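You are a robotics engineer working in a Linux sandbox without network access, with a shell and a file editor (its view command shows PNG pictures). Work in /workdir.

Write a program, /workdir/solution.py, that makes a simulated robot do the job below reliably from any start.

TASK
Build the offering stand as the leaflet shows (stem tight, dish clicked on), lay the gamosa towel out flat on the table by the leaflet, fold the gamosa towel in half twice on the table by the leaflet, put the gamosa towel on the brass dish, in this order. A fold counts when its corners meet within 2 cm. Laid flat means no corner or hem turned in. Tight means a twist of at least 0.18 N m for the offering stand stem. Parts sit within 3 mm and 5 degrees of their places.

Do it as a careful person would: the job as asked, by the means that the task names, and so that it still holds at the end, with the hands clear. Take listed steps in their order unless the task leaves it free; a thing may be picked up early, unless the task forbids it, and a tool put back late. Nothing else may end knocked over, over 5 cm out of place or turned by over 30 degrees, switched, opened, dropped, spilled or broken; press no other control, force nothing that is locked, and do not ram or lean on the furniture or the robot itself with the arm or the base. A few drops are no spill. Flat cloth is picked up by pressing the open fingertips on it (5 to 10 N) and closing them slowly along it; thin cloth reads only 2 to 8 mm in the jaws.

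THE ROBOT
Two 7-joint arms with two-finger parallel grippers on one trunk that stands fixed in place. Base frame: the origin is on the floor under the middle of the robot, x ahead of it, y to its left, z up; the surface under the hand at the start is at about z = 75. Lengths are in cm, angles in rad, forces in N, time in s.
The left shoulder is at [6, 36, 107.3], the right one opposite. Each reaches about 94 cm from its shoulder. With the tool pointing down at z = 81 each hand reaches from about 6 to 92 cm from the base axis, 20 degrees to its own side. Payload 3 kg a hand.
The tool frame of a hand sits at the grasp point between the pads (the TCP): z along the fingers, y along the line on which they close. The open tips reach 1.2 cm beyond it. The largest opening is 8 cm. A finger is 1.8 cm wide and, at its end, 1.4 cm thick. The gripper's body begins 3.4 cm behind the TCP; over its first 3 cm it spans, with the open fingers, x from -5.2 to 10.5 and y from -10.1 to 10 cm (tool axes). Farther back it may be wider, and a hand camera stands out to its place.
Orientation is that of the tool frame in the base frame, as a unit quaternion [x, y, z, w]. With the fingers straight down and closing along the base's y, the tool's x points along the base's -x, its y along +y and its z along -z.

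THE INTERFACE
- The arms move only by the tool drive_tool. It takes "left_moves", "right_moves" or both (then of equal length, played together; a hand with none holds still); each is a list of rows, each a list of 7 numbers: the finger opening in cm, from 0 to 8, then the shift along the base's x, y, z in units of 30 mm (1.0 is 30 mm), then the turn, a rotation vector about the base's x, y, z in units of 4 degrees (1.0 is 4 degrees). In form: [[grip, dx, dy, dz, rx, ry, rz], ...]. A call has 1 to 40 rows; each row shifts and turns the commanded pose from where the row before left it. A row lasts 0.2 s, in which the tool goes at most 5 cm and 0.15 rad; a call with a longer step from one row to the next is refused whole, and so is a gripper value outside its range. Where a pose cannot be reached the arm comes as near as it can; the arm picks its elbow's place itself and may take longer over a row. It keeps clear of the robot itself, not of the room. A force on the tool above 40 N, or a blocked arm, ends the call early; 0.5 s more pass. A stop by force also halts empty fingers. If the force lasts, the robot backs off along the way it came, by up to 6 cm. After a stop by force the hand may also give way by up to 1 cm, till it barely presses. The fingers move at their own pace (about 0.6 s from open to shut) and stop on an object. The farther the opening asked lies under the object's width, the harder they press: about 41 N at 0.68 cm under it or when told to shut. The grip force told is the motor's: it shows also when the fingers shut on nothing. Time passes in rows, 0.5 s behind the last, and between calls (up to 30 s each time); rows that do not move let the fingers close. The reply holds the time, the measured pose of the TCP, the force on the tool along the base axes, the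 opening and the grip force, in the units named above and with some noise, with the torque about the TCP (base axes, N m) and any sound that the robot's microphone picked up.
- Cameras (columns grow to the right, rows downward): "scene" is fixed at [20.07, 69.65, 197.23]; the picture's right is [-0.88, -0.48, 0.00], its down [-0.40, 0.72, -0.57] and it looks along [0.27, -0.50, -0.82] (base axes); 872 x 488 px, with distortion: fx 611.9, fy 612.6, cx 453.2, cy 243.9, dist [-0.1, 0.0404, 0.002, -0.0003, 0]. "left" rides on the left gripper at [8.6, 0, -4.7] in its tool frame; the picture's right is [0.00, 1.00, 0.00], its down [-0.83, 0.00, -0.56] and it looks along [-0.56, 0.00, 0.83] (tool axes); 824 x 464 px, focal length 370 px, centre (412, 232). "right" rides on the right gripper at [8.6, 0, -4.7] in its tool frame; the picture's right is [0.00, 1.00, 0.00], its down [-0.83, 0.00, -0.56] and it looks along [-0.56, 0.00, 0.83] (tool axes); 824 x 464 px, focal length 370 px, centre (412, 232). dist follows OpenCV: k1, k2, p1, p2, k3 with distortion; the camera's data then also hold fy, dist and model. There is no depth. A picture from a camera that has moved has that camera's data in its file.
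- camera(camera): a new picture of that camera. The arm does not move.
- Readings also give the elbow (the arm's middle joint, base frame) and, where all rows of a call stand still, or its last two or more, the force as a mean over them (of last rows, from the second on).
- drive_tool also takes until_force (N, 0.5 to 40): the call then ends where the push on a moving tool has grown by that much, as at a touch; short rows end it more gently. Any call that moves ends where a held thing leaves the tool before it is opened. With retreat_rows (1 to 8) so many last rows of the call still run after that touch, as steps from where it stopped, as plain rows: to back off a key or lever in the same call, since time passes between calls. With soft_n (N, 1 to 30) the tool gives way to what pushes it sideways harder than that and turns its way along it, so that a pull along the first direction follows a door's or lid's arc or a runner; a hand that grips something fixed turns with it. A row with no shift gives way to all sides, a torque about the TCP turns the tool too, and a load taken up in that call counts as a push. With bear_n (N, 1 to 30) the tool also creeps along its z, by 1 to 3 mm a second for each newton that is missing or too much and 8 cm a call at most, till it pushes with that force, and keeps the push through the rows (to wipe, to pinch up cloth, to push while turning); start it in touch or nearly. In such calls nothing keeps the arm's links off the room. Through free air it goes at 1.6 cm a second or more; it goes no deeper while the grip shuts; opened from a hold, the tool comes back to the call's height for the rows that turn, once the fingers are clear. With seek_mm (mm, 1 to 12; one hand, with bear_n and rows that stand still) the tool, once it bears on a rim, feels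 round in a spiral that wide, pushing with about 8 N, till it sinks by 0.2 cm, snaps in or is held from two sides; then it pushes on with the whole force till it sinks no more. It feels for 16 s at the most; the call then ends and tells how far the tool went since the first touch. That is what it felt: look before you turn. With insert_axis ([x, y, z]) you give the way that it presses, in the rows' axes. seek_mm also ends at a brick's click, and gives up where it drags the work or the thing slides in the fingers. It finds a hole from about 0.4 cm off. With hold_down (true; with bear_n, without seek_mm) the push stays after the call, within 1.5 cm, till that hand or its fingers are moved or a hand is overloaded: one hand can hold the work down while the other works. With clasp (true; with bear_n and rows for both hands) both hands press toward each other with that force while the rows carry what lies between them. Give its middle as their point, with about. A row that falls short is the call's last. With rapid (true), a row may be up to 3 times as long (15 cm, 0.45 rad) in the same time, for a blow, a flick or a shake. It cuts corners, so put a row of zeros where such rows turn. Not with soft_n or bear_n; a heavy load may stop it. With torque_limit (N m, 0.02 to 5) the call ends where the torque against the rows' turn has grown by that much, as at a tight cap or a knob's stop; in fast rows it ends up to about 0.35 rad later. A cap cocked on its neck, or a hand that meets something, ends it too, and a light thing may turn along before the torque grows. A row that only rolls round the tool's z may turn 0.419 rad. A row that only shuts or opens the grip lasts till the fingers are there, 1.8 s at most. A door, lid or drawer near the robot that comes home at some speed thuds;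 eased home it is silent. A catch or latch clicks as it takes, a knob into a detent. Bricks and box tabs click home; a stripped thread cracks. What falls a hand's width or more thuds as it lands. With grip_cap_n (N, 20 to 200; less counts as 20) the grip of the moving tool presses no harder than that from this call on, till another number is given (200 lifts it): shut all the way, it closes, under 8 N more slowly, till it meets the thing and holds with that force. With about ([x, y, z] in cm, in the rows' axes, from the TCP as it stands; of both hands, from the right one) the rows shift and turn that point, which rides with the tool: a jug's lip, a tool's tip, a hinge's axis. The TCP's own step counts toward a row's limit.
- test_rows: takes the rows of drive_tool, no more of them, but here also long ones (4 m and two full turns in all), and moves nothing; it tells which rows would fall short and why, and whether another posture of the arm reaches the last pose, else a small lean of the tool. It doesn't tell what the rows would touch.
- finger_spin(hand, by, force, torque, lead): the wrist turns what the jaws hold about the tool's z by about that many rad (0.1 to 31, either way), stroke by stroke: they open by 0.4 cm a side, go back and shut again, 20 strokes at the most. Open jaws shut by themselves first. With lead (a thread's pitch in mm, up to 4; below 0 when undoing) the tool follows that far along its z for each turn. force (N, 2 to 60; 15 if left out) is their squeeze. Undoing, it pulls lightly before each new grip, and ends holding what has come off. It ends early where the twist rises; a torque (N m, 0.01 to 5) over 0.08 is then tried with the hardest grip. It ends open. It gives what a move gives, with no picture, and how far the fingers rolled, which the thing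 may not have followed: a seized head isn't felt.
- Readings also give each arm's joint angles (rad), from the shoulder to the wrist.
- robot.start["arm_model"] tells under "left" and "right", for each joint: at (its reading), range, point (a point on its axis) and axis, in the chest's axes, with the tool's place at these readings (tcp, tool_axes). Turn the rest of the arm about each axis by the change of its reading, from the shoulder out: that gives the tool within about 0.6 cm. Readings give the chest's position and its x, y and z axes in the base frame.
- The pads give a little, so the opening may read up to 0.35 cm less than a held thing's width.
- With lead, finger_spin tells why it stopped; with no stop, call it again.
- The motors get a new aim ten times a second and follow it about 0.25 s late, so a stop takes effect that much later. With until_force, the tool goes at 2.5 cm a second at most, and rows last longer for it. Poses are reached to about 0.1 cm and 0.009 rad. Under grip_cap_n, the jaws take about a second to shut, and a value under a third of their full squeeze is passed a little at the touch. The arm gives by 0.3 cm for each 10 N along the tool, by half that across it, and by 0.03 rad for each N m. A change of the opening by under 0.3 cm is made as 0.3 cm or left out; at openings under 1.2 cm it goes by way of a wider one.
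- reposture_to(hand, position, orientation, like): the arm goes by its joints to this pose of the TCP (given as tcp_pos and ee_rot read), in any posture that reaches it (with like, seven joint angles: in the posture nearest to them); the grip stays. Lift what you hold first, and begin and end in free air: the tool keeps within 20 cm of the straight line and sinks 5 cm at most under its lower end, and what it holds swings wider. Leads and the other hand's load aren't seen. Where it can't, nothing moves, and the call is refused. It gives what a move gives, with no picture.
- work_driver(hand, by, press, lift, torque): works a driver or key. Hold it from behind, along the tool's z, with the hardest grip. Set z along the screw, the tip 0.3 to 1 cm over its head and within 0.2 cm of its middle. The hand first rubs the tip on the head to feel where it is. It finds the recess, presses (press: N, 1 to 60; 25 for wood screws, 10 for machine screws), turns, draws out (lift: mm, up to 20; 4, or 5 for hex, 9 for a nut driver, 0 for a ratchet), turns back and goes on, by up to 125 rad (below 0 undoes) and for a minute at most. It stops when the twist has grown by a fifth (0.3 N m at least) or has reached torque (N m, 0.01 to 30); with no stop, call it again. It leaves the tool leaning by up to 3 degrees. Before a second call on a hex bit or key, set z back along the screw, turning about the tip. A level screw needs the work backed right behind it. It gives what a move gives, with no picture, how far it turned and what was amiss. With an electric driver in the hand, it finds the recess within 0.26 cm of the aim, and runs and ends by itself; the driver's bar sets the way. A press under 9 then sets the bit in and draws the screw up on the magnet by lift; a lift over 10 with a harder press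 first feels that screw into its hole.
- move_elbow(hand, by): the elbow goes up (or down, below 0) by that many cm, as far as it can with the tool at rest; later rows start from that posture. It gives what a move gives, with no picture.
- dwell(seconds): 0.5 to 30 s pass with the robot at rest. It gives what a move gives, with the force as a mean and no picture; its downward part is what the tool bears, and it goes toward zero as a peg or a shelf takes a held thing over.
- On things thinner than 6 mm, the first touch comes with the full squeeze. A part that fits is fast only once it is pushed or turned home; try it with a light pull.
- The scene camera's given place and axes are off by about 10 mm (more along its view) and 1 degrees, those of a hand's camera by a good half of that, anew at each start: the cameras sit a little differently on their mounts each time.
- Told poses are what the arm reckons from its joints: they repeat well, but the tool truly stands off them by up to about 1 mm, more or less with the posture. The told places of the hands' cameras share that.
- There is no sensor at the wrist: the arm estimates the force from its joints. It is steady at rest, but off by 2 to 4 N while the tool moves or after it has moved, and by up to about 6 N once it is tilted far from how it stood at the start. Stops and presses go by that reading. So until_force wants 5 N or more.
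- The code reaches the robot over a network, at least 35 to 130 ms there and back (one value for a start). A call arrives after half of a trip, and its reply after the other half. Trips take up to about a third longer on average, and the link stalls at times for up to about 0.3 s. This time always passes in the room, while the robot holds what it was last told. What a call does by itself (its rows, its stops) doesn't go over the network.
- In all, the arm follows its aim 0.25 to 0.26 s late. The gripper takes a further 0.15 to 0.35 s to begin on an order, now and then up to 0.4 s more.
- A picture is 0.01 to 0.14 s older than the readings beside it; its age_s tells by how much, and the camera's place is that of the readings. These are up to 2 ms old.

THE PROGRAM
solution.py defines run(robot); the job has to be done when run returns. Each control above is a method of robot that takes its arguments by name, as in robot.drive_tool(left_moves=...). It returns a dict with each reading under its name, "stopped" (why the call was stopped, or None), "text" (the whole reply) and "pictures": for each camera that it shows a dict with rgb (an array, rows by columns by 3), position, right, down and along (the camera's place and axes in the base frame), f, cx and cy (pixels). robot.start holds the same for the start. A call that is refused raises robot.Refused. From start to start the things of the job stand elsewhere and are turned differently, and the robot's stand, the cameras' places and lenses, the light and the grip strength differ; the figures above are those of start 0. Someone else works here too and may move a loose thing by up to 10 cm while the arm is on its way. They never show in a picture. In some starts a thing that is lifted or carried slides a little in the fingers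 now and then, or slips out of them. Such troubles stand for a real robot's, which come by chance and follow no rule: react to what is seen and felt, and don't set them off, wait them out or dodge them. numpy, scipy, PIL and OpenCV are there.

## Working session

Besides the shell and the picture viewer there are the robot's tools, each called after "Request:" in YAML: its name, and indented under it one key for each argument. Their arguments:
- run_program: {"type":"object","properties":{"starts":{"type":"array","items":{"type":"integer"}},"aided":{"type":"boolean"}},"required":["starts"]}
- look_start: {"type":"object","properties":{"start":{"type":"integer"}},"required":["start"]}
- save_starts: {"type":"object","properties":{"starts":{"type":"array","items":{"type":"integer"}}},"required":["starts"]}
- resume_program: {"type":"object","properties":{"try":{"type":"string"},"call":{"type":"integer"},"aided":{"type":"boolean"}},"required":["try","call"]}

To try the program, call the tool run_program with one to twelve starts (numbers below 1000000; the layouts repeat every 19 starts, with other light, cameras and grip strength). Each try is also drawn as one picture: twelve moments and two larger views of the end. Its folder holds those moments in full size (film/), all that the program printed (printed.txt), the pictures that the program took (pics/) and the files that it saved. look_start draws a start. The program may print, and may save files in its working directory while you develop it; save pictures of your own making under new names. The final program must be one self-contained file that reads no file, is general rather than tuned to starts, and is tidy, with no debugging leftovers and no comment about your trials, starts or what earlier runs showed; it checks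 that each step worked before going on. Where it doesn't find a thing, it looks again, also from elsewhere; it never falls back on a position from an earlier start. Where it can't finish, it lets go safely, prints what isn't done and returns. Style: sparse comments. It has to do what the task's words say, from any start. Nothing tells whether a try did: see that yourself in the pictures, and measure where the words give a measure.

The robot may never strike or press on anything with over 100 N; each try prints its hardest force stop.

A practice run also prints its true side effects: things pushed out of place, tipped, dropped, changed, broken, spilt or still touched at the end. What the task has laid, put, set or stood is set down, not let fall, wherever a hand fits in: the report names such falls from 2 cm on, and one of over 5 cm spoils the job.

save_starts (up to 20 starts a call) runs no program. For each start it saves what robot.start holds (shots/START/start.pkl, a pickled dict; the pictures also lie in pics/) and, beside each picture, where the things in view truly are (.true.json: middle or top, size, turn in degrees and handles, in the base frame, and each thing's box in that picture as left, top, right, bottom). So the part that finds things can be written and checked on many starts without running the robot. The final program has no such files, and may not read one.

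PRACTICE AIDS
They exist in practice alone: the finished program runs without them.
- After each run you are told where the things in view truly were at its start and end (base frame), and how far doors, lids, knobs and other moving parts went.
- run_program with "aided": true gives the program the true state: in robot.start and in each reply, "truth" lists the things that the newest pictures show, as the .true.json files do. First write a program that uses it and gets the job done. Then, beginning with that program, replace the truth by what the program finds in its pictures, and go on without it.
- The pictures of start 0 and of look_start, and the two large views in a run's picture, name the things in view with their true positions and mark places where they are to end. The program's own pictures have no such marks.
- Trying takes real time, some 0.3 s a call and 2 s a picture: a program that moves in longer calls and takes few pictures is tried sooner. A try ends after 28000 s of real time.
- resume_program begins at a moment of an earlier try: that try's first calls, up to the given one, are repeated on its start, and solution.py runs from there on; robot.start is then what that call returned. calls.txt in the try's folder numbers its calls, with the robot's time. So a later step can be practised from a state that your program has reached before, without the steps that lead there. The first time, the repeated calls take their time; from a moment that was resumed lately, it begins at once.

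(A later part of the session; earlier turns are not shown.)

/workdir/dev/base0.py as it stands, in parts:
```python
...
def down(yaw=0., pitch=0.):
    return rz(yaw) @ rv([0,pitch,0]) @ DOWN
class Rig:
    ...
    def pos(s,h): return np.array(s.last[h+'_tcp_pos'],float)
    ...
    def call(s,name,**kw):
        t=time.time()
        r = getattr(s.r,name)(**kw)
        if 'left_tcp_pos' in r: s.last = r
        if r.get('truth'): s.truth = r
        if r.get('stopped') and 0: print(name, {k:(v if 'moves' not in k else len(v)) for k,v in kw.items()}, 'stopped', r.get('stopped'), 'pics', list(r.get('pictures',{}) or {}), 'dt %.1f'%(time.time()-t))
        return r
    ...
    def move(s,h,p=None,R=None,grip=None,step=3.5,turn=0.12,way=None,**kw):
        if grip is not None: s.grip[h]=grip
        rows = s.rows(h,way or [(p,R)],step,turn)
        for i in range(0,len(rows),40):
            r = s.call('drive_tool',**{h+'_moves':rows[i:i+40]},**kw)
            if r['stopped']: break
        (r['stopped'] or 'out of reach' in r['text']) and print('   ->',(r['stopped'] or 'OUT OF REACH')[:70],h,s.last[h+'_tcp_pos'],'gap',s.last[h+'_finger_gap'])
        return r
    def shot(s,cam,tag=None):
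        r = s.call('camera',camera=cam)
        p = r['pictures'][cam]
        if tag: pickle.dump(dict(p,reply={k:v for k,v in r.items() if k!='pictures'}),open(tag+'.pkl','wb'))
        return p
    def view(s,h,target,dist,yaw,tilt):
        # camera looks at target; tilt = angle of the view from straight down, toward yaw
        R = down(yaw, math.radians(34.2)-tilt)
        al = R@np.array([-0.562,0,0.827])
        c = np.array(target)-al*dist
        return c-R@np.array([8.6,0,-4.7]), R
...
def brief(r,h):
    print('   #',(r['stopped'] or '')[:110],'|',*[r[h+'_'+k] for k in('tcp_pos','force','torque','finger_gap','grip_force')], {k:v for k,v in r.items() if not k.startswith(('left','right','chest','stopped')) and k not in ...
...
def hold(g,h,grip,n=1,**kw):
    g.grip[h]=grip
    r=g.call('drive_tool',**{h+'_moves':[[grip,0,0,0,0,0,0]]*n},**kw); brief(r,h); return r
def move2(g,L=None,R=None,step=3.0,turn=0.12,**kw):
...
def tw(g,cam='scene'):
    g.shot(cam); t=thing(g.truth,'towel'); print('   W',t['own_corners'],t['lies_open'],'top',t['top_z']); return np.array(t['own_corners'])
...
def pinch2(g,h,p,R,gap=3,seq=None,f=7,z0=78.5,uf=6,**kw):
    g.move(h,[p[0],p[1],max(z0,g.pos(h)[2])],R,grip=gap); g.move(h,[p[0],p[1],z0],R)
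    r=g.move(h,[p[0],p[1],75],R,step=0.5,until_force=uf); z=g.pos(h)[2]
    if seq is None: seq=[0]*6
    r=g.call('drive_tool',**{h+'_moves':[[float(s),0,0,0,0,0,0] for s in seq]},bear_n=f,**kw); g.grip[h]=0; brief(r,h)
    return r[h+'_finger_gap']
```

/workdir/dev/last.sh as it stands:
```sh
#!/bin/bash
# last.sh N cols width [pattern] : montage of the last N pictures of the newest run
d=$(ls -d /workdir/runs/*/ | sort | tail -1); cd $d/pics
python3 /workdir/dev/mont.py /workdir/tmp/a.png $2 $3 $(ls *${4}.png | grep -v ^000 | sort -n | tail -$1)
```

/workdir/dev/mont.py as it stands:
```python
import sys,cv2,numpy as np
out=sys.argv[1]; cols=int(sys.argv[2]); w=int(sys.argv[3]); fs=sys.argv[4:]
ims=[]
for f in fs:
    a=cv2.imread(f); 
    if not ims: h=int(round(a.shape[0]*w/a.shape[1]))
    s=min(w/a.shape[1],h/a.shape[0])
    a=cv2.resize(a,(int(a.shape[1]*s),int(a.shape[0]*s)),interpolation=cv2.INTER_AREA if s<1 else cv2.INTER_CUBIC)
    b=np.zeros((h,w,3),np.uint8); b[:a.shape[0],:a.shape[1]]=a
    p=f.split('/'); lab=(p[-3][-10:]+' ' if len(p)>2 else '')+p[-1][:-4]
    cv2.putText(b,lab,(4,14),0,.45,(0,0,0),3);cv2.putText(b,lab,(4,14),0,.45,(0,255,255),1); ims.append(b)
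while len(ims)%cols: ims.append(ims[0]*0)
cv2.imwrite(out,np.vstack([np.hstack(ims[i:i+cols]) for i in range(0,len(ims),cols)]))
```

View /workdir/tmp/a.png

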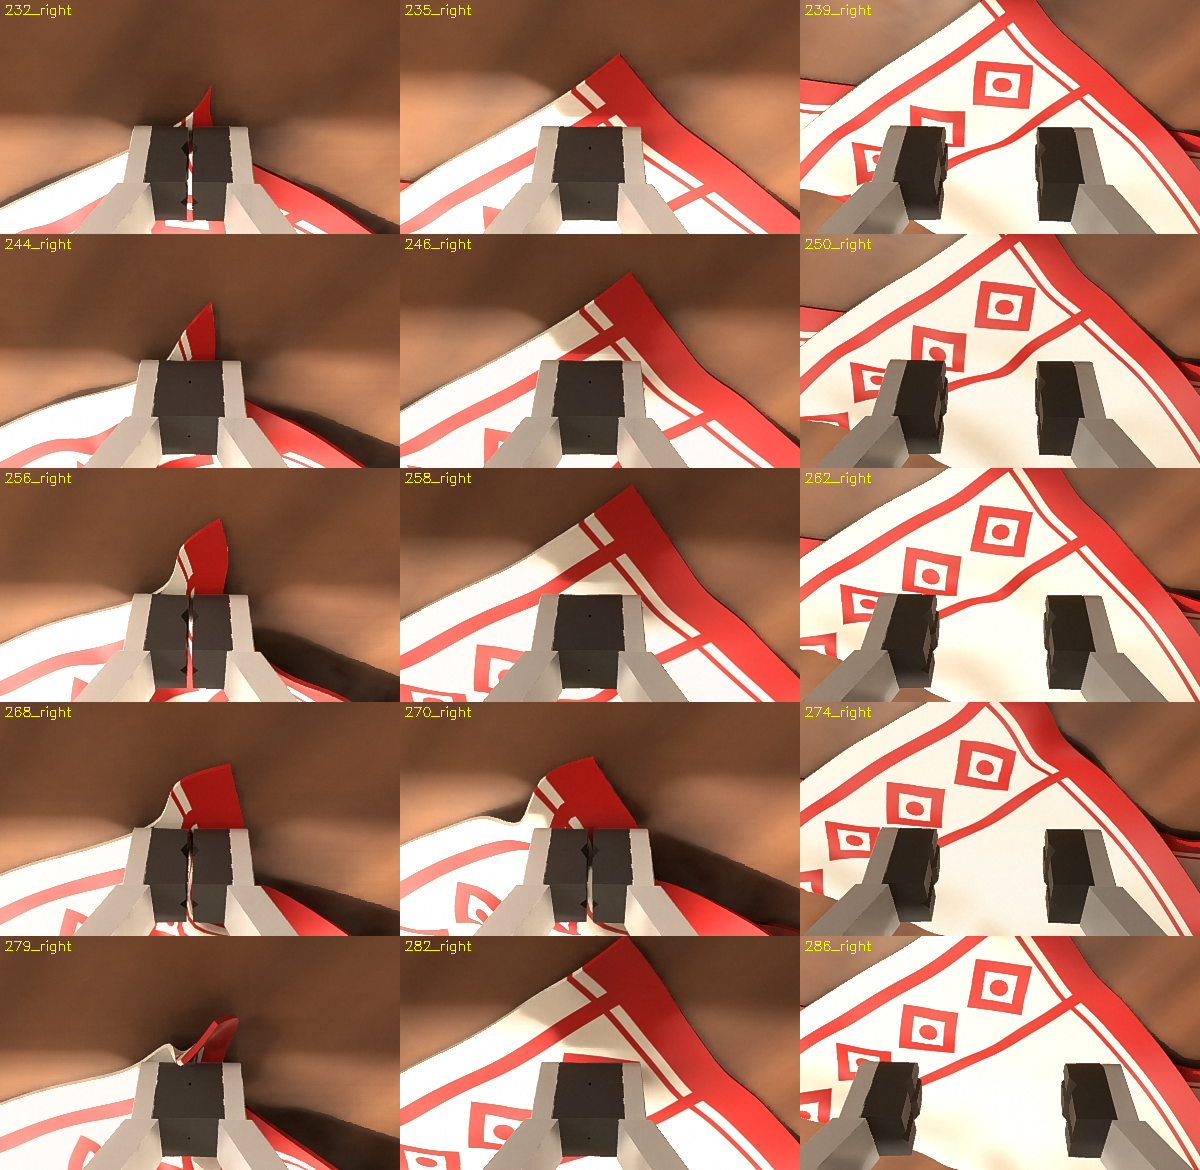

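```bash
cd /workdir/dev; cat >> base0.py <<'EOF'
def slow(a,n,end=1.3): return [a]*2+[float(x) for x in np.linspace(a,end,n)[1:]]+[0]*4
EOF
cat > e11.py <<'EOF'
def run(robot):
    g = Rig(robot); g.truth=robot.start
    rad=math.radians; h='right'
    g.grip['left']=0
    b=np.array([math.cos(rad(35)),math.sin(rad(35))]); tip=np.array([52.2,20.7])
    for inset,gap,n in ((2.5,3.5,8),(3,3.5,8),(3,4,10),(3.5,4,10)):
        w=pinch2(g,h,tip+b*inset,down(rad(35)),gap=gap,seq=slow(gap,n))
        g.move(h,g.pos(h)+[0,0,2],step=1); print(inset,gap,g.last[h+'_finger_gap'])
        tip=tw(g,h)[3,:2]
        if g.last[h+'_finger_gap']>0.08: break
    L=down(rad(-200)); R=down(rad(45))
    move2(g,[([58,42,108],L)],[([58,10,108],R)],step=2)
    tw(g)
    move2(g,[([72,36,108],L)],[([72,1,108],R)],step=2)
    tw(g)
    for i in range(3):
        move2(g,[([72,36.5+.5*i,108],L)],[([72,.5-.5*i,108],R)],step=2)
        tw(g)
    move2(g,[([76,37.5,102],L),([66,37.5,92],L)],[([76,-.5,102],R),([66,-.5,92],R)],step=2)
    tw(g)
    move2(g,[([52,37.5,81],L),([48,37.5,77.3],L)],[([52,-.5,81],R),([48,-.5,77.3],R)],step=1.5)
    tw(g); g.shot('left'); g.shot('right')
    g.grip['left']=g.grip['right']=3
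    g.call('drive_tool',left_moves=[[3,0,0,0,0,0,0]]*2,right_moves=[[3,0,0,0,0,0,0]]*2)
    move2(g,[([48,37,90],L)],[([48,-1,90],R)],step=1.5)
    g.move('right',[40,-20,110],down(0),grip=8)
    g.move('left',[48,30,110],down(rad(-100)),grip=8)
    g.move('left',*g.view('left',[60,18,75],45,rad(0),rad(10)),grip=8); tw(g,'left')
EOF
cat base0.py e11.py > ../solution.py
```

```text
(no output)
```

Request:
resume_program:
  try: "016_start2"
  call: 180
  aided: true

```text
start 2: the program ran to its end; ended at 342 s after 40 calls; force stops 0; side effects: none; picture: runs/019_start2/film.png
truly, at the start (base frame, cm): offering stand foot middle [65.0, -30.5, 80.3], turned -90.0 degrees; petal ring middle [48.4, -17.5, 75.6], turned 8.0 degrees; silver collar middle [50.0, -28.1, 76.0], turned 5.0 degrees; offering stand stem middle [49.0, -37.4, 77.4], turned -170.0 degrees; brass dish middle [64.0, -4.0, 76.7], turned -90.0 degrees; gamosa towel middle [57.5, 26.8, 76.9], its own corners [[51.3, 30.7, 76.1], [51.1, 17.8, 78.3], [60.0, 12.0, 76.1], [63.4, 31.8, 75.1]], 28% lying open; table by the leaflet top [64.5, 0.0, 75.0], turned -90.0 degrees; brass dish top [64.0, -4.0, 76.5], turned -90.0 degrees; offering stand leaflet middle [90.0, 0.0, 88.3], turned -90.0 degrees
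truly, at the end (base frame, cm): offering stand foot middle [65.3, -31.2, 80.3], turned -93.0 degrees; petal ring middle [65.3, -31.3, 82.0], turned -1.0 degrees; silver collar middle [65.3, -31.2, 83.6], turned 1.0 degrees; brass dish middle [65.3, -31.2, 91.8], turned -87.0 degrees; gamosa towel middle [59.5, 17.3, 75.1], its own corners [[72.7, -3.5, 75.1], [72.1, 38.0, 75.1], [46.1, 36.8, 75.3], [46.5, -2.4, 75.1]], 98% lying open; table by the leaflet top [64.5, 0.0, 75.0], turned -90.0 degrees; brass dish top [65.3, -31.2, 91.5], turned -87.0 degrees
.6, 6.6] [-0.08, 0.12, -0.06] 0.0 32.8 {'clock': 285.0}
2.5 3.5 0.0
   W [[63.7, 13.6, 76.1], [57.1, 47.3, 72.6], [55.1, 48.4, 92.1], [51.3, 21.7, 75.1]] 0.4 top 94.9
   -> stopped in row 7 (right hand): the force on the tool changed by as muc right [53.83, 23.48, 76.39] gap 3.51
   #  | [53.84, 23.51, 76.35] [0.2, 0.7, 8.1] [-0.25, -0.02, 0.0] 0.15 2.1 {'clock': 300.4}
   -> stopped in row 2 (right hand): the held thing left the tool; the comma right [53.81, 23.44, 77.95] gap 0.07
3 3.5 0.07
   W [[63.6, 13.6, 75.7], [57.1, 47.4, 72.6], [55.2, 48.4, 92.1], [50.4, 22.4, 75.1]] 0.41 top 94.9
   -> stopped in row 7 (right hand): the force on the tool changed by as muc right [52.83, 24.14, 76.39] gap 4.0
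   #  | [52.92, 24.19, 76.38] [1.3, -0.4, 6.6] [-0.19, 0.04, 0.0] 0.15 42.0 {'clock': 309.4}
3 4 0.15
   W [[63.7, 13.6, 75.6], [57.1, 47.3, 72.6], [55.1, 48.4, 92.1], [51.6, 22.4, 75.2]] 0.39 top 94.9
   =>   [58.05, 41.99, 108.04] [-1.7, 0.4, -1.2] 0.15 [57.9, 10.12, 107.98] [0.9, 0.3, 0.3] 0.15
   W [[56.0, 6.5, 84.7], [62.3, 43.1, 85.3], [57.4, 42.7, 105.2], [56.9, 8.7, 104.5]] 0.25 top 108.0
   =>   [71.99, 35.96, 108.03] [-1.5, -1.3, 0.6] 0.15 [72.0, 1.15, 108.08] [0.8, 0.9, 0.9] 0.15
   W [[73.2, -1.8, 84.1], [77.7, 36.6, 85.4], [71.4, 36.7, 105.2], [71.0, -0.4, 104.6]] 0.17 top 108.0
   =>   [72.03, 36.42, 108.02] [-1.6, -4.0, 0.5] 0.18 [72.04, 0.47, 107.98] [2.5, 2.7, 0.9] 0.15
   W [[74.0, -2.0, 84.0], [77.2, 36.9, 85.3], [71.5, 37.4, 105.3], [71.3, -1.2, 104.4]] 0.15 top 108.0
   =>   [71.94, 36.9, 107.99] [-1.2, -6.2, 0.4] 0.18 [71.93, 0.19, 107.95] [1.9, 5.3, 1.2] 0.15
   W [[74.8, -2.0, 83.8], [76.8, 36.9, 85.3], [71.6, 37.8, 105.1], [71.1, -1.3, 104.3]] 0.13 top 108.0
   =>   [72.05, 37.19, 108.03] [-2.1, -9.5, 0.7] 0.18 [71.95, -0.35, 107.93] [1.0, 8.2, 0.6] 0.18
   W [[76.3, -1.8, 83.5], [76.6, 36.9, 85.2], [71.8, 38.2, 105.1], [71.0, -1.6, 104.0]] 0.12 top 108.0
   =>   [66.02, 37.51, 92.01] [-2.5, -10.6, 0.2] 0.18 [66.03, -0.43, 92.18] [0.2, 11.5, -0.2] 0.18
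   W [[77.1, -1.4, 76.6], [73.0, 38.2, 75.1], [66.0, 38.4, 88.9], [64.3, -1.1, 88.5]] 0.31 top 92.0
   =>   [47.89, 37.6, 77.16] [-1.8, -11.9, 0.7] 0.18 [48.04, -0.5, 77.38] [0.8, 12.4, 1.9] 0.18
   W [[73.0, -3.1, 75.1], [72.6, 38.1, 75.1], [47.5, 38.4, 75.1], [47.1, -1.9, 75.1]] 0.93 top 77.2
   =>   [48.08, 37.75, 90.02] [-1.3, 0.1, -0.9] 3.0 [48.05, -2.02, 89.67] [1.7, 0.5, 0.3] 2.96
   W [[72.7, -3.5, 75.1], [72.1, 38.0, 75.1], [46.1, 36.8, 75.3], [46.5, -2.4, 75.1]] 0.98 top 76.6
```

```bash
cd /workdir; d=runs/019_start2/pics; python3 dev/mont.py tmp/a.png 2 824 $(ls $d/*.png | tail -6)
```

```text
(no output)
```

View /workdir/tmp/a.png

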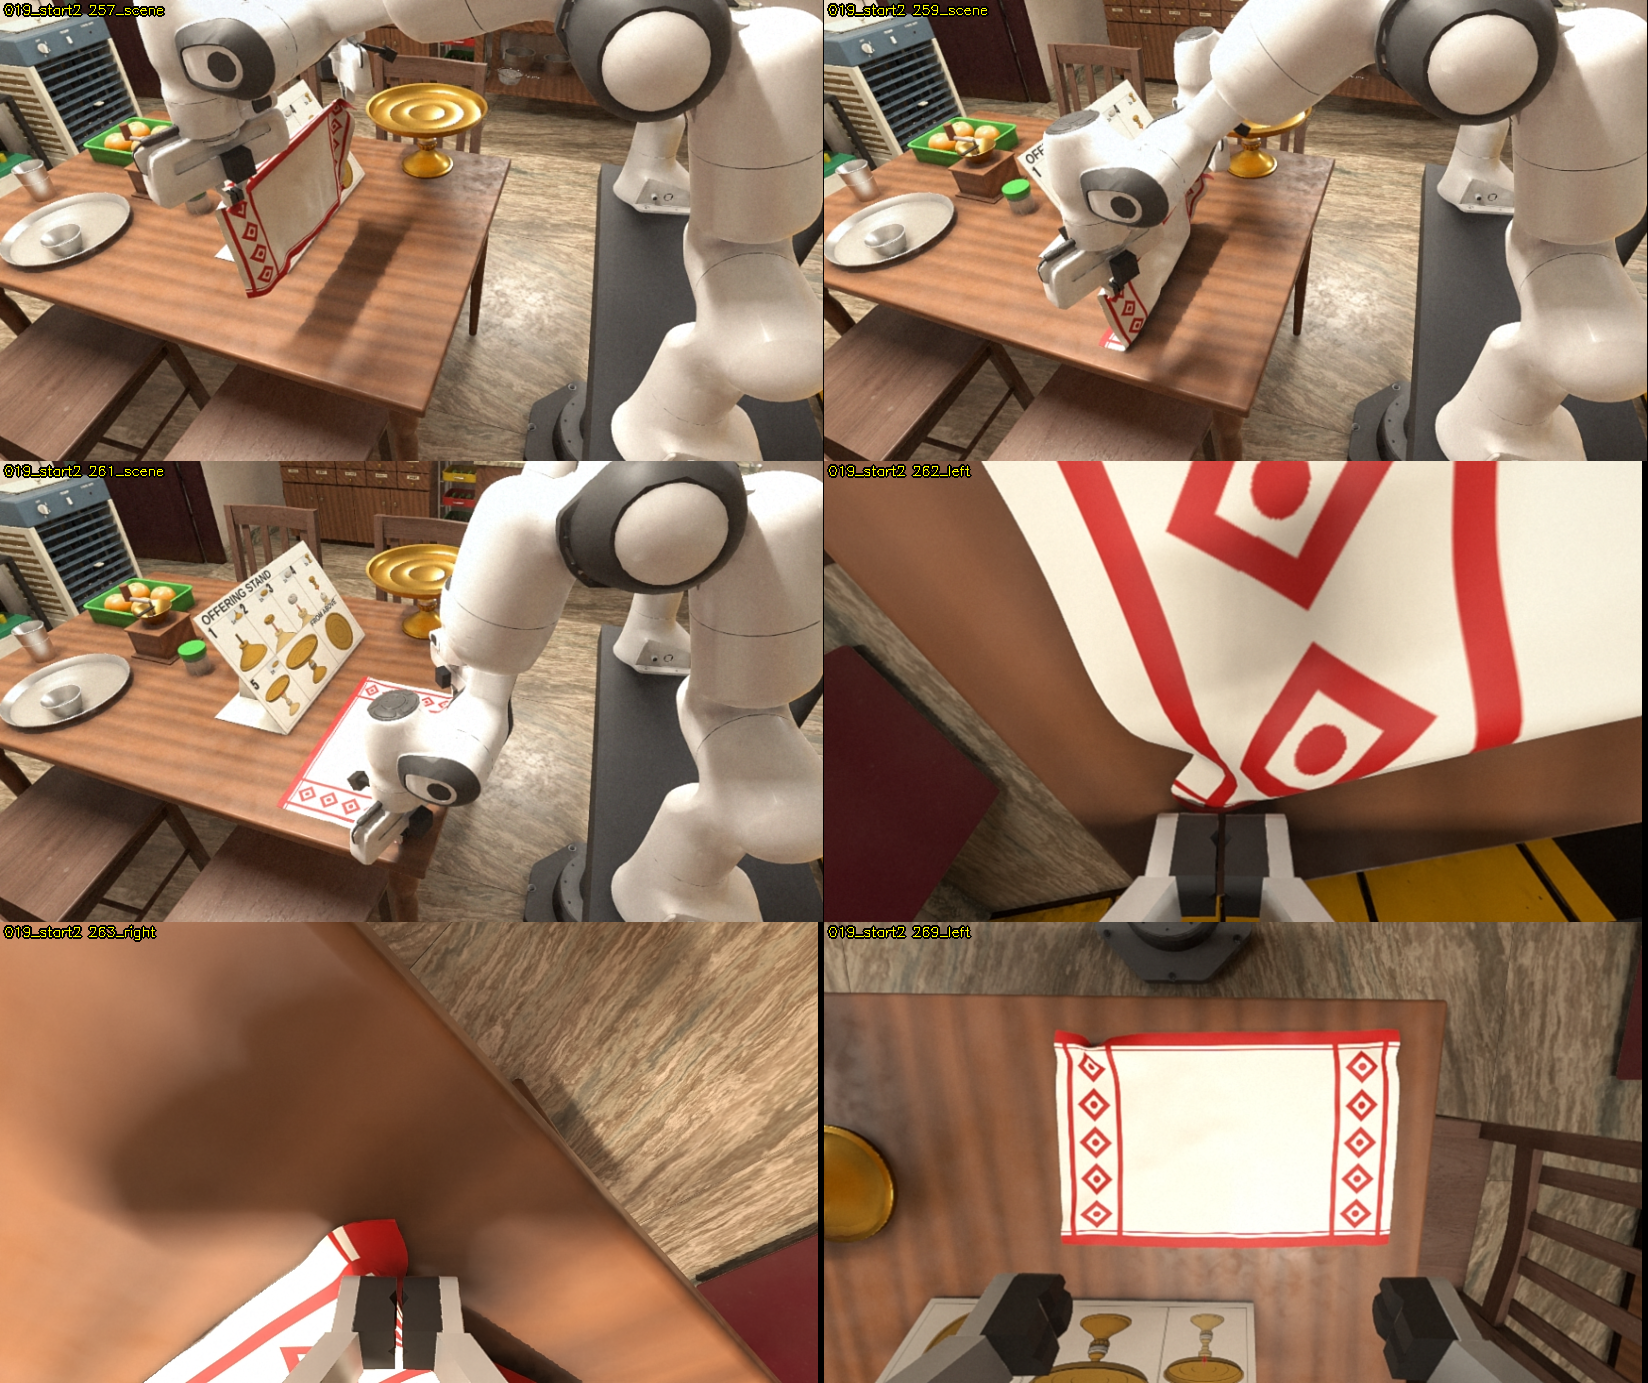

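```bash
cd /workdir/dev; tail -2 ../runs/019_start2/calls.txt
cat > e13.py <<'EOF'
def run(robot):
    g = Rig(robot); g.truth=robot.start
    rad=math.radians; h='left'
    g.move(h,[55,20,95],down(0))
    spots=[(x,y) for y in (30,22,14,6) for x in (52,59,66)]
    tests=[(3,2,7),(3,6,7),(3,12,7),(4,2,7),(4,8,7),(4,16,7),(5,2,7),(5,10,7),(2,3,7),(3,6,4),(3,6,10),(3,6,14)]
    for p,(gap,n,f) in zip(spots,tests):
        print('--',p,gap,n,f)
        w=pinch2(g,h,p,down(0),gap=gap,seq=slow(gap,n),f=f,uf=5)
        hold(g,h,0,2)
        g.move(h,g.pos(h)+[0,0,2.5],step=1); print('  RES',g.last[h+'_finger_gap'],g.last[h+'_grip_force'])
        g.shot(h)
        g.move(h,[*p,76.8],step=1)
        g.move(h,grip=gap);  g.move(h,[*p,82])
    g.move('left',*g.view('left',[60,18,75],45,rad(0),rad(10)),grip=8); tw(g,'left')
EOF
cat base0.py e13.py > ../solution.py
```

```text
219 341.6 s drive_tool
220 341.6 s camera
```

Request:
resume_program:
  try: "019_start2"
  call: 220
  aided: true

```text
start 2: the program ran to its end; ended at 553 s after 123 calls; force stops 0; side effects: none; picture: runs/020_start2/film.png
truly, at the start (base frame, cm): offering stand foot middle [65.0, -30.5, 80.3], turned -90.0 degrees; petal ring middle [48.4, -17.5, 75.6], turned 8.0 degrees; silver collar middle [50.0, -28.1, 76.0], turned 5.0 degrees; offering stand stem middle [49.0, -37.4, 77.4], turned -170.0 degrees; brass dish middle [64.0, -4.0, 76.7], turned -90.0 degrees; gamosa towel middle [57.5, 26.8, 76.9], its own corners [[51.3, 30.7, 76.1], [51.1, 17.8, 78.3], [60.0, 12.0, 76.1], [63.4, 31.8, 75.1]], 28% lying open; table by the leaflet top [64.5, 0.0, 75.0], turned -90.0 degrees; brass dish top [64.0, -4.0, 76.5], turned -90.0 degrees; offering stand leaflet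 middle [90.0, 0.0, 88.3], turned -90.0 degrees
truly, at the end (base frame, cm): offering stand foot middle [65.3, -31.2, 80.3], turned -93.0 degrees; petal ring middle [65.3, -31.3, 82.0], turned -1.0 degrees; silver collar middle [65.3, -31.2, 83.6], turned 1.0 degrees; brass dish middle [65.3, -31.2, 91.8], turned -87.0 degrees; gamosa towel middle [58.9, 18.7, 75.5], its own corners [[72.3, 1.5, 75.1], [71.4, 36.8, 75.1], [45.5, 36.8, 75.4], [46.4, 2.9, 75.1]], 81% lying open; table by the leaflet top [64.5, 0.0, 75.0], turned -90.0 degrees; brass dish top [65.3, -31.2, 91.5], turned -87.0 degrees
8, 8.7] [0.12, -0.06, -0.07] 0.22 42.2 {'clock': 432.2}
  RES 0.22 42.0
-- (66, 22) 4 16 7
   -> stopped in row 7 (left hand): the force on the tool changed by as much left [66.03, 21.89, 76.34] gap 4.0
   #  | [66.16, 21.9, 76.54] [-2.1, -2.2, 7.7] [-0.07, -0.29, -0.06] 0.81 33.2 {'clock': 453.5}
   #  | [66.16, 21.9, 76.55] [-2.1, -2.1, 7.6] [-0.07, -0.29, -0.06] 0.81 33.1 {'clock': 454.5}
  RES 0.81 32.4
-- (52, 14) 5 2 7
   -> stopped in row 6 (left hand): the force on the tool changed by as much left [52.0, 13.95, 76.35] gap 5.0
   #  | [52.09, 13.96, 76.33] [-3.3, 0.5, 6.9] [0.15, -0.31, 0.0] 0.26 7.5 {'clock': 471.3}
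   #  | [52.09, 13.96, 76.33] [-3.3, 0.5, 7.0] [0.16, -0.32, 0.01] 0.26 7.2 {'clock': 472.3}
  RES 0.22 7.0
-- (59, 14) 5 10 7
   -> stopped in row 7 (left hand): the force on the tool changed by as much left [59.03, 14.02, 76.36] gap 5.03
   #  | [59.11, 14.01, 76.32] [-3.1, 1.3, 6.9] [-0.03, -0.34, 0.04] 0.26 5.1 {'clock': 494.3}
   #  | [59.11, 14.01, 76.32] [-3.1, 1.2, 6.8] [-0.04, -0.32, 0.01] 0.26 5.0 {'clock': 495.3}
  RES 0.26 4.8
-- (66, 14) 2 3 7
   -> stopped in row 7 (left hand): the force on the tool changed by as much left [65.93, 14.09, 76.35] gap 2.0
   #  | [66.09, 14.07, 76.34] [-3.1, 2.8, 8.7] [-0.02, 0.13, -0.06] 0.0 32.5 {'clock': 506.7}
   #  | [66.09, 14.07, 76.34] [-3.2, 2.9, 9.0] [-0.02, 0.14, -0.06] 0.0 31.9 {'clock': 507.6}
  RES 0.0 32.3
-- (52, 6) 3 6 4
   -> stopped in row 6 (left hand): the force on the tool changed by as much left [52.02, 5.92, 76.39] gap 3.0
   #  | [52.02, 5.93, 76.36] [-4.2, -0.4, 5.1] [0.1, -0.26, -0.02] 0.0 32.4 {'clock': 520.0}
   #  | [52.02, 5.93, 76.36] [-4.0, -0.5, 5.0] [0.12, -0.26, -0.02] 0.0 32.7 {'clock': 521.0}
  RES 0.0 32.4
-- (59, 6) 3 6 10
   -> stopped in row 6 (left hand): the force on the tool changed by as much left [59.03, 5.89, 76.4] gap 3.0
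   #  | [59.09, 5.76, 76.35] [-4.9, -1.1, 9.6] [0.02, -0.24, 0.05] 0.0 33.0 {'clock': 532.9}
   #  | [59.09, 5.76, 76.35] [-4.7, -1.2, 9.3] [0.03, -0.26, 0.07] 0.0 31.8 {'clock': 533.9}
  RES 0.0 32.4
-- (66, 6) 3 6 14
   -> stopped in row 6 (left hand): the force on the tool changed by as much left [66.05, 5.99, 76.37] gap 3.0
   #  | [66.21, 5.82, 76.33] [-2.4, -2.7, 14.7] [0.03, 0.01, -0.02] 0.78 23.3 {'clock': 545.2}
   #  | [66.21, 5.82, 76.33] [-2.6, -2.6, 15.0] [0.03, 0.01, -0.04] 0.78 24.2 {'clock': 546.2}
  RES 0.78 22.9
   W [[72.3, 1.5, 75.1], [71.4, 36.8, 75.1], [45.5, 36.8, 75.4], [46.4, 2.9, 75.1]] 0.81 top 78.6
```

```bash
cd /workdir; grep -v "\->" runs/020_start2/printed.txt | cut -c1-150; bash dev/last.sh 13 4 412 left
```

```text
-- (52, 30) 3 2 7
   #  | [52.1, 29.94, 76.34] [-2.1, 1.1, 7.1] [0.03, -0.24, 0.11] 0.0 32.5 {'clock': 351.5}
   #  | [52.1, 29.94, 76.34] [-2.2, 1.2, 7.1] [0.02, -0.25, 0.11] 0.0 32.7 {'clock': 352.4}
  RES 0.0 31.8
-- (59, 30) 3 6 7
   #  | [59.08, 29.99, 76.35] [-2.0, -0.4, 6.9] [-0.1, -0.21, 0.04] 0.3 7.1 {'clock': 368.9}
   #  | [59.08, 29.99, 76.35] [-2.1, -0.4, 6.9] [-0.12, -0.23, 0.05] 0.3 7.2 {'clock': 369.9}
  RES 0.18 41.8
-- (66, 30) 3 12 7
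   #  | [66.04, 29.96, 76.32] [-2.3, 0.7, 6.7] [0.02, -0.12, 0.09] 0.07 1.7 {'clock': 398.2}
   #  | [66.04, 29.96, 76.32] [-2.2, 0.9, 6.6] [0.03, -0.09, 0.08] 0.07 2.0 {'clock': 399.2}
  RES 0.04 0.0
-- (52, 22) 4 2 7
   #  | [52.1, 21.9, 76.35] [-3.5, 0.2, 7.5] [-0.01, -0.15, -0.1] 0.3 4.7 {'clock': 415.1}
   #  | [52.1, 21.9, 76.35] [-3.0, 0.5, 6.2] [-0.01, -0.13, -0.11] 0.3 4.4 {'clock': 416.1}
  RES 0.22 41.6
-- (59, 22) 4 8 7
   #  | [59.1, 22.01, 76.34] [-2.5, 1.7, 9.0] [0.09, -0.06, -0.05] 0.22 42.0 {'clock': 431.2}
   #  | [59.1, 22.01, 76.34] [-2.5, 1.8, 8.7] [0.12, -0.06, -0.07] 0.22 42.2 {'clock': 432.2}
  RES 0.22 42.0
-- (66, 22) 4 16 7
   #  | [66.16, 21.9, 76.54] [-2.1, -2.2, 7.7] [-0.07, -0.29, -0.06] 0.81 33.2 {'clock': 453.5}
   #  | [66.16, 21.9, 76.55] [-2.1, -2.1, 7.6] [-0.07, -0.29, -0.06] 0.81 33.1 {'clock': 454.5}
  RES 0.81 32.4
-- (52, 14) 5 2 7
   #  | [52.09, 13.96, 76.33] [-3.3, 0.5, 6.9] [0.15, -0.31, 0.0] 0.26 7.5 {'clock': 471.3}
   #  | [52.09, 13.96, 76.33] [-3.3, 0.5, 7.0] [0.16, -0.32, 0.01] 0.26 7.2 {'clock': 472.3}
  RES 0.22 7.0
-- (59, 14) 5 10 7
   #  | [59.11, 14.01, 76.32] [-3.1, 1.3, 6.9] [-0.03, -0.34, 0.04] 0.26 5.1 {'clock': 494.3}
   #  | [59.11, 14.01, 76.32] [-3.1, 1.2, 6.8] [-0.04, -0.32, 0.01] 0.26 5.0 {'clock': 495.3}
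  RES 0.26 4.8
-- (66, 14) 2 3 7
   #  | [66.09, 14.07, 76.34] [-3.1, 2.8, 8.7] [-0.02, 0.13, -0.06] 0.0 32.5 {'clock': 506.7}
   #  | [66.09, 14.07, 76.34] [-3.2, 2.9, 9.0] [-0.02, 0.14, -0.06] 0.0 31.9 {'clock': 507.6}
  RES 0.0 32.3
-- (52, 6) 3 6 4
   #  | [52.02, 5.93, 76.36] [-4.2, -0.4, 5.1] [0.1, -0.26, -0.02] 0.0 32.4 {'clock': 520.0}
   #  | [52.02, 5.93, 76.36] [-4.0, -0.5, 5.0] [0.12, -0.26, -0.02] 0.0 32.7 {'clock': 521.0}
  RES 0.0 32.4
-- (59, 6) 3 6 10
   #  | [59.09, 5.76, 76.35] [-4.9, -1.1, 9.6] [0.02, -0.24, 0.05] 0.0 33.0 {'clock': 532.9}
   #  | [59.09, 5.76, 76.35] [-4.7, -1.2, 9.3] [0.03, -0.26, 0.07] 0.0 31.8 {'clock': 533.9}
  RES 0.0 32.4
-- (66, 6) 3 6 14
   #  | [66.21, 5.82, 76.33] [-2.4, -2.7, 14.7] [0.03, 0.01, -0.02] 0.78 23.3 {'clock': 545.2}
   #  | [66.21, 5.82, 76.33] [-2.6, -2.6, 15.0] [0.03, 0.01, -0.04] 0.78 24.2 {'clock': 546.2}
  RES 0.78 22.9
   W [[72.3, 1.5, 75.1], [71.4, 36.8, 75.1], [45.5, 36.8, 75.4], [46.4, 2.9, 75.1]] 0.81 top 78.6
```

View /workdir/tmp/a.png

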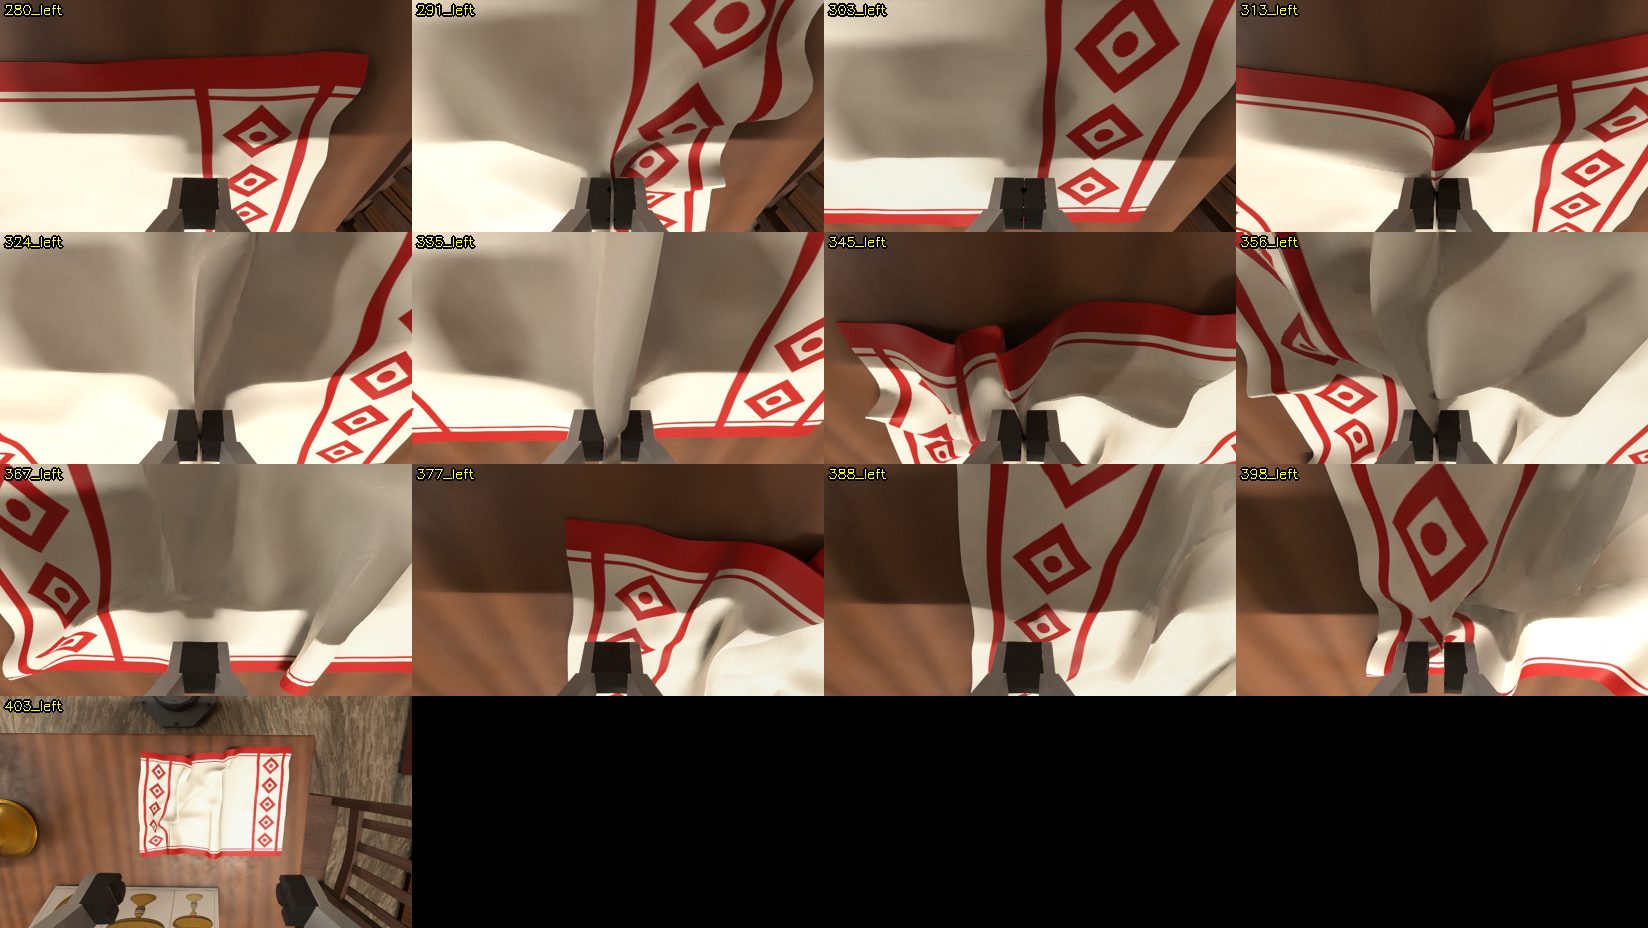

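```bash
cd /workdir/dev
cat >> base0.py <<'EOF'
def both(g,l,r,n=1,**kw):
    g.grip['left']=l; g.grip['right']=r
    q=g.call('drive_tool',left_moves=[[l,0,0,0,0,0,0]]*n,right_moves=[[r,0,0,0,0,0,0]]*n,**kw); brief(q,'left'); brief(q,'right')
def overview(g,c=(60,18,75),d=40):
    g.move('left',[g.pos('left')[0],g.pos('left')[1],100],grip=8)
    g.move('left',*g.view('left',c,d,0,math.radians(10)),grip=8); k=tw(g,'left')
    print('   pairs',np.round([k[2]-k[1],k[3]-k[0],k[2]-k[3],k[1]-k[0]],1).tolist()); return k
EOF
cat > e14.py <<'EOF'
def run(robot):
    g = Rig(robot); g.truth=robot.start
    rad=math.radians
    k=tw(g,'left'); e=1.5
    R=down(0)
    pl=k[2,:2]+[e,-3.5]; pr=k[3,:2]+[e,3.5]
    g.move('left',[*pl,90],R); g.move('right',[*pr,105],R)
    pinch2(g,'left',pl,R,gap=4,seq=[4,2.5,0,0]); g.move('left',[*pl,77],step=1)
    pinch2(g,'right',pr,R,gap=4,seq=[4,2.5,0,0]); g.move('right',[*pr,77],step=1)
    tl=k[1,:2]+[-e,-3.5]; trr=k[0,:2]+[-e,3.5]
    def path(a,b,ts): return [([*(a+(b-a)*(1-math.cos(t))/2),77+9.5*math.sin(t)],R) for t in ts]
    ts=np.linspace(0,math.pi,11)
    move2(g,path(pl,tl,ts[1:6]),path(pr,trr,ts[1:6]),step=1.5); tw(g); g.shot('left')
    move2(g,path(pl,tl,ts[6:9]),path(pr,trr,ts[6:9]),step=1.5); tw(g); g.shot('left')
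    move2(g,path(pl,tl,ts[9:]),path(pr,trr,ts[9:]),step=1.5); tw(g); g.shot('left')
    both(g,4,4,2); tw(g,'left')
    move2(g,[([*tl,85],R)],[([*trr,85],R)],step=1.5); tw(g,'left')
    g.move('right',[g.pos('right')[0],g.pos('right')[1],108]); g.move('right',[45,-20,110])
    overview(g)
EOF
cat base0.py e14.py > ../solution.py
```

```text
(no output)
```

Request:
resume_program:
  try: "019_start2"
  call: 220
  aided: true

```text
start 2: the program ran to its end; ended at 386 s after 31 calls; force stops 0; side effects: none; picture: runs/021_start2/film.png
truly, at the start (base frame, cm): offering stand foot middle [65.0, -30.5, 80.3], turned -90.0 degrees; petal ring middle [48.4, -17.5, 75.6], turned 8.0 degrees; silver collar middle [50.0, -28.1, 76.0], turned 5.0 degrees; offering stand stem middle [49.0, -37.4, 77.4], turned -170.0 degrees; brass dish middle [64.0, -4.0, 76.7], turned -90.0 degrees; gamosa towel middle [57.5, 26.8, 76.9], its own corners [[51.3, 30.7, 76.1], [51.1, 17.8, 78.3], [60.0, 12.0, 76.1], [63.4, 31.8, 75.1]], 28% lying open; table by the leaflet top [64.5, 0.0, 75.0], turned -90.0 degrees; brass dish top [64.0, -4.0, 76.5], turned -90.0 degrees; offering stand leaflet middle [90.0, 0.0, 88.3], turned -90.0 degrees
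truly, at the end (base frame, cm): offering stand foot middle [65.3, -31.2, 80.3], turned -93.0 degrees; petal ring middle [65.3, -31.3, 82.0], turned -1.0 degrees; silver collar middle [65.3, -31.2, 83.6], turned 1.0 degrees; brass dish middle [65.3, -31.2, 91.8], turned -87.0 degrees; gamosa towel middle [69.5, 17.1, 75.4], its own corners [[73.0, -3.5, 75.1], [71.0, 37.8, 75.1], [68.6, 36.7, 75.9], [68.6, -2.1, 75.5]], 44% lying open; table by the leaflet top [64.5, 0.0, 75.0], turned -90.0 degrees; brass dish top [65.3, -31.2, 91.5], turned -87.0 degrees; offering stand leaflet middle [90.0, 0.0, 88.3], turned -90.0 degrees
   W [[72.7, -3.5, 75.1], [72.1, 38.0, 75.1], [46.1, 36.8, 75.3], [46.5, -2.4, 75.1]] 0.98 top 76.6
   -> stopped in row 6 (left hand): the force on the tool changed by as much left [47.68, 33.3, 76.38] gap 4.0
   #  | [47.66, 33.33, 76.37] [-0.2, -0.4, 6.6] [0.14, 0.03, -0.02] 0.22 42.2 {'clock': 354.3}
   -> stopped in row 7 (right hand): the force on the tool changed by as muc right [47.99, 1.18, 76.42] gap 4.0
   #  | [47.96, 1.33, 76.4] [1.2, 4.2, 7.5] [-0.11, 0.02, 0.01] 0.22 42.0 {'clock': 362.6}
   =>   [59.1, 33.46, 86.49] [-1.9, -15.4, -0.9] 0.22 [59.47, 1.02, 86.56] [-0.8, 16.6, 0.2] 0.22
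   W [[72.6, -3.5, 75.1], [70.9, 38.0, 75.1], [57.2, 34.8, 84.2], [57.8, 0.3, 83.6]] 0.53 top 86.6
   =>   [68.35, 33.68, 82.58] [-2.1, -26.1, -0.3] 0.22 [68.81, 0.8, 82.78] [1.3, 26.0, 0.4] 0.26
   W [[72.9, -3.5, 75.1], [70.9, 37.9, 75.1], [66.5, 34.9, 80.1], [67.2, 0.3, 79.7]] 0.33 top 82.8
   =>   [70.61, 33.76, 77.08] [-2.6, -36.3, -0.1] 0.22 [71.16, 0.6, 77.06] [1.1, 36.8, 0.0] 0.26
   W [[72.9, -3.7, 75.1], [70.9, 37.9, 75.1], [68.4, 34.9, 75.3], [69.3, -1.2, 75.4]] 0.44 top 77.3
   #  | [70.56, 33.07, 77.07] [-3.5, -0.4, 0.0] [0.14, -0.37, 0.03] 4.03 0.1 {'clock': 374.4}
   #  | [70.85, 1.3, 77.02] [0.1, 0.6, 1.4] [-0.13, 0.0, 0.0] 4.03 0.0 {'clock': 374.4}
   W [[73.0, -3.5, 75.1], [71.0, 37.8, 75.1], [68.6, 36.7, 75.9], [68.6, -1.9, 75.6]] 0.44 top 76.9
   =>   [70.65, 37.33, 85.0] [-2.4, -0.7, -0.4] 4.03 [72.01, -2.69, 84.7] [0.9, 0.9, 0.6] 4.03
   W [[73.0, -3.5, 75.1], [71.0, 37.8, 75.1], [68.6, 36.7, 75.9], [68.6, -2.1, 75.5]] 0.44 top 76.9
   W [[73.0, -3.5, 75.1], [71.0, 37.8, 75.1], [68.6, 36.7, 75.9], [68.6, -2.1, 75.5]] 0.44 top 76.9
   pairs [[-2.4, -1.1, 0.8], [-4.4, 1.4, 0.4], [0.0, 38.8, 0.4], [-2.0, 41.3, 0.0]]
```

```bash
cd /workdir; bash dev/last.sh 9 3 550
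```

```text
(no output)
```

View /workdir/tmp/a.png

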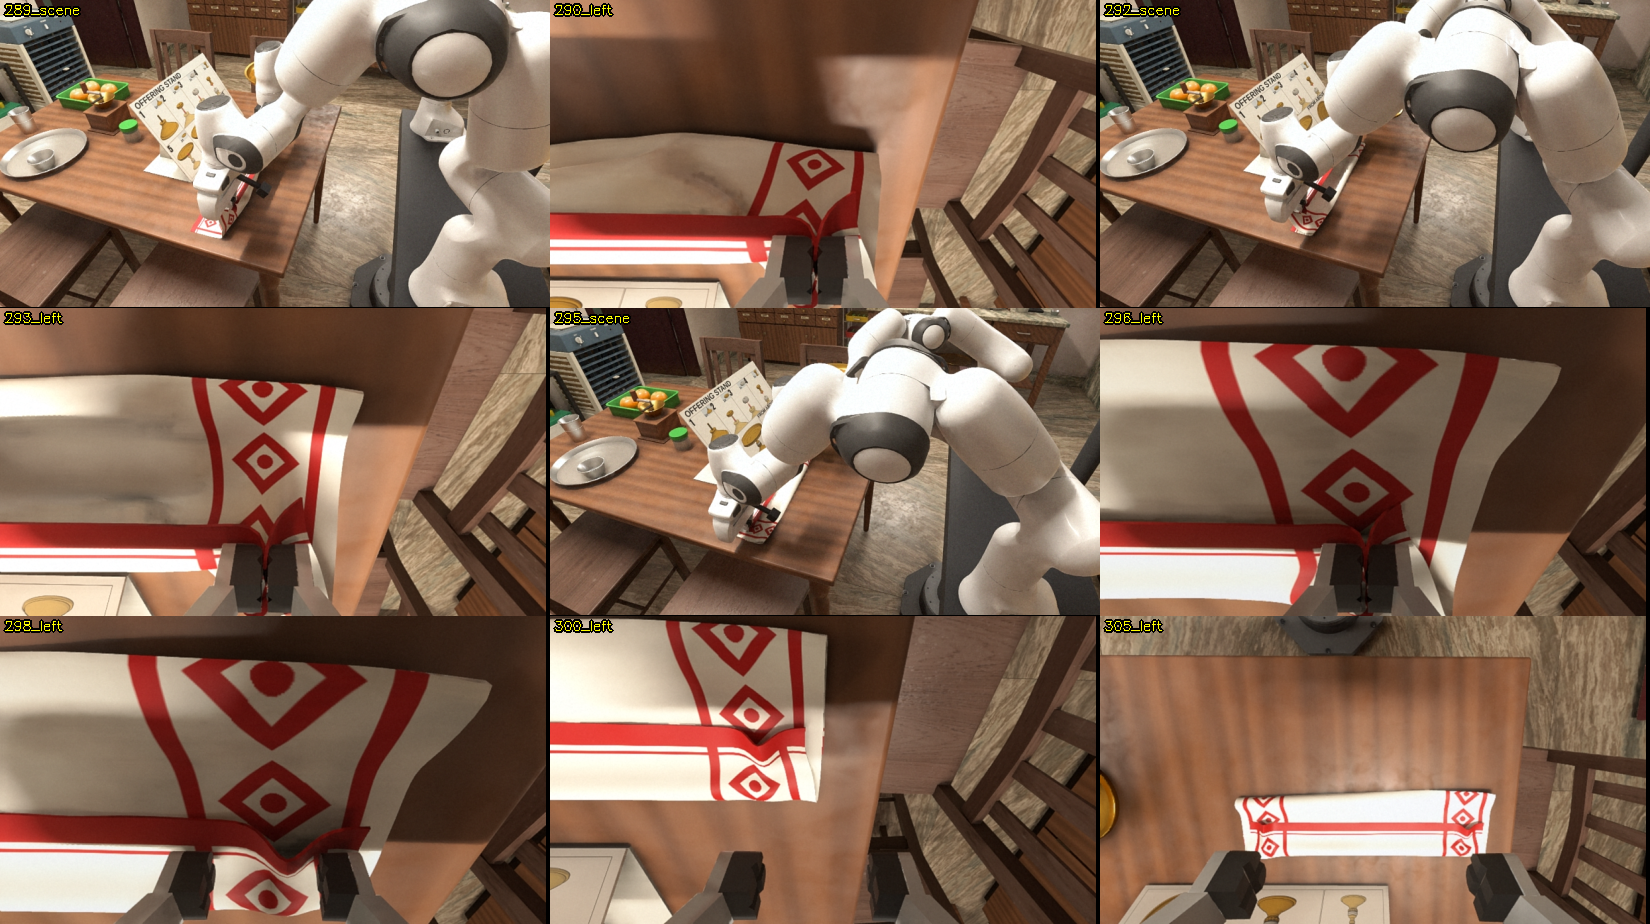

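```bash
cd /workdir/dev
cat > e15.py <<'EOF'
def run(robot):
    g = Rig(robot); g.truth=robot.start
    rad=math.radians
    k=tw(g,'left')
    R=down(rad(-90))
    pl=k[2,:2]+[1.8,-2]; pr=k[3,:2]+[2.6,2]
    g.move('left',[*pl,90],R); g.move('right',[*pr,105],R)
    pinch2(g,'left',pl,R,gap=4,seq=[4,2.5,0,0]); g.move('left',[*pl,77],step=1); g.shot('left')
    pinch2(g,'right',pr,R,gap=4,seq=[4,2.5,0,0]); g.move('right',[*pr,77],step=1); g.shot('right')
    tl=pl+[21,0]; trr=pr+[20.2,0]
    def path(a,b,ts): return [([*(a+(b-a)*(1-math.cos(t))/2),77+9.5*math.sin(t)],R) for t in ts]
    ts=np.linspace(0,math.pi,11)
    move2(g,path(pl,tl,ts[1:6]),path(pr,trr,ts[1:6]),step=1.5); tw(g,'left'); g.shot('right')
    move2(g,path(pl,tl,ts[6:]),path(pr,trr,ts[6:]),step=1.5); tw(g,'left'); g.shot('right')
    both(g,4,4,2); tw(g,'left'); g.shot('right')
    move2(g,[([*tl,85],R)],[([*trr,85],R)],step=1.5); tw(g,'left'); g.shot('right')
    g.move('right',[g.pos('right')[0],g.pos('right')[1],108]); g.move('right',[45,-20,110])
    overview(g)
EOF
cat base0.py e15.py > ../solution.py
```

```text
(no output)
```

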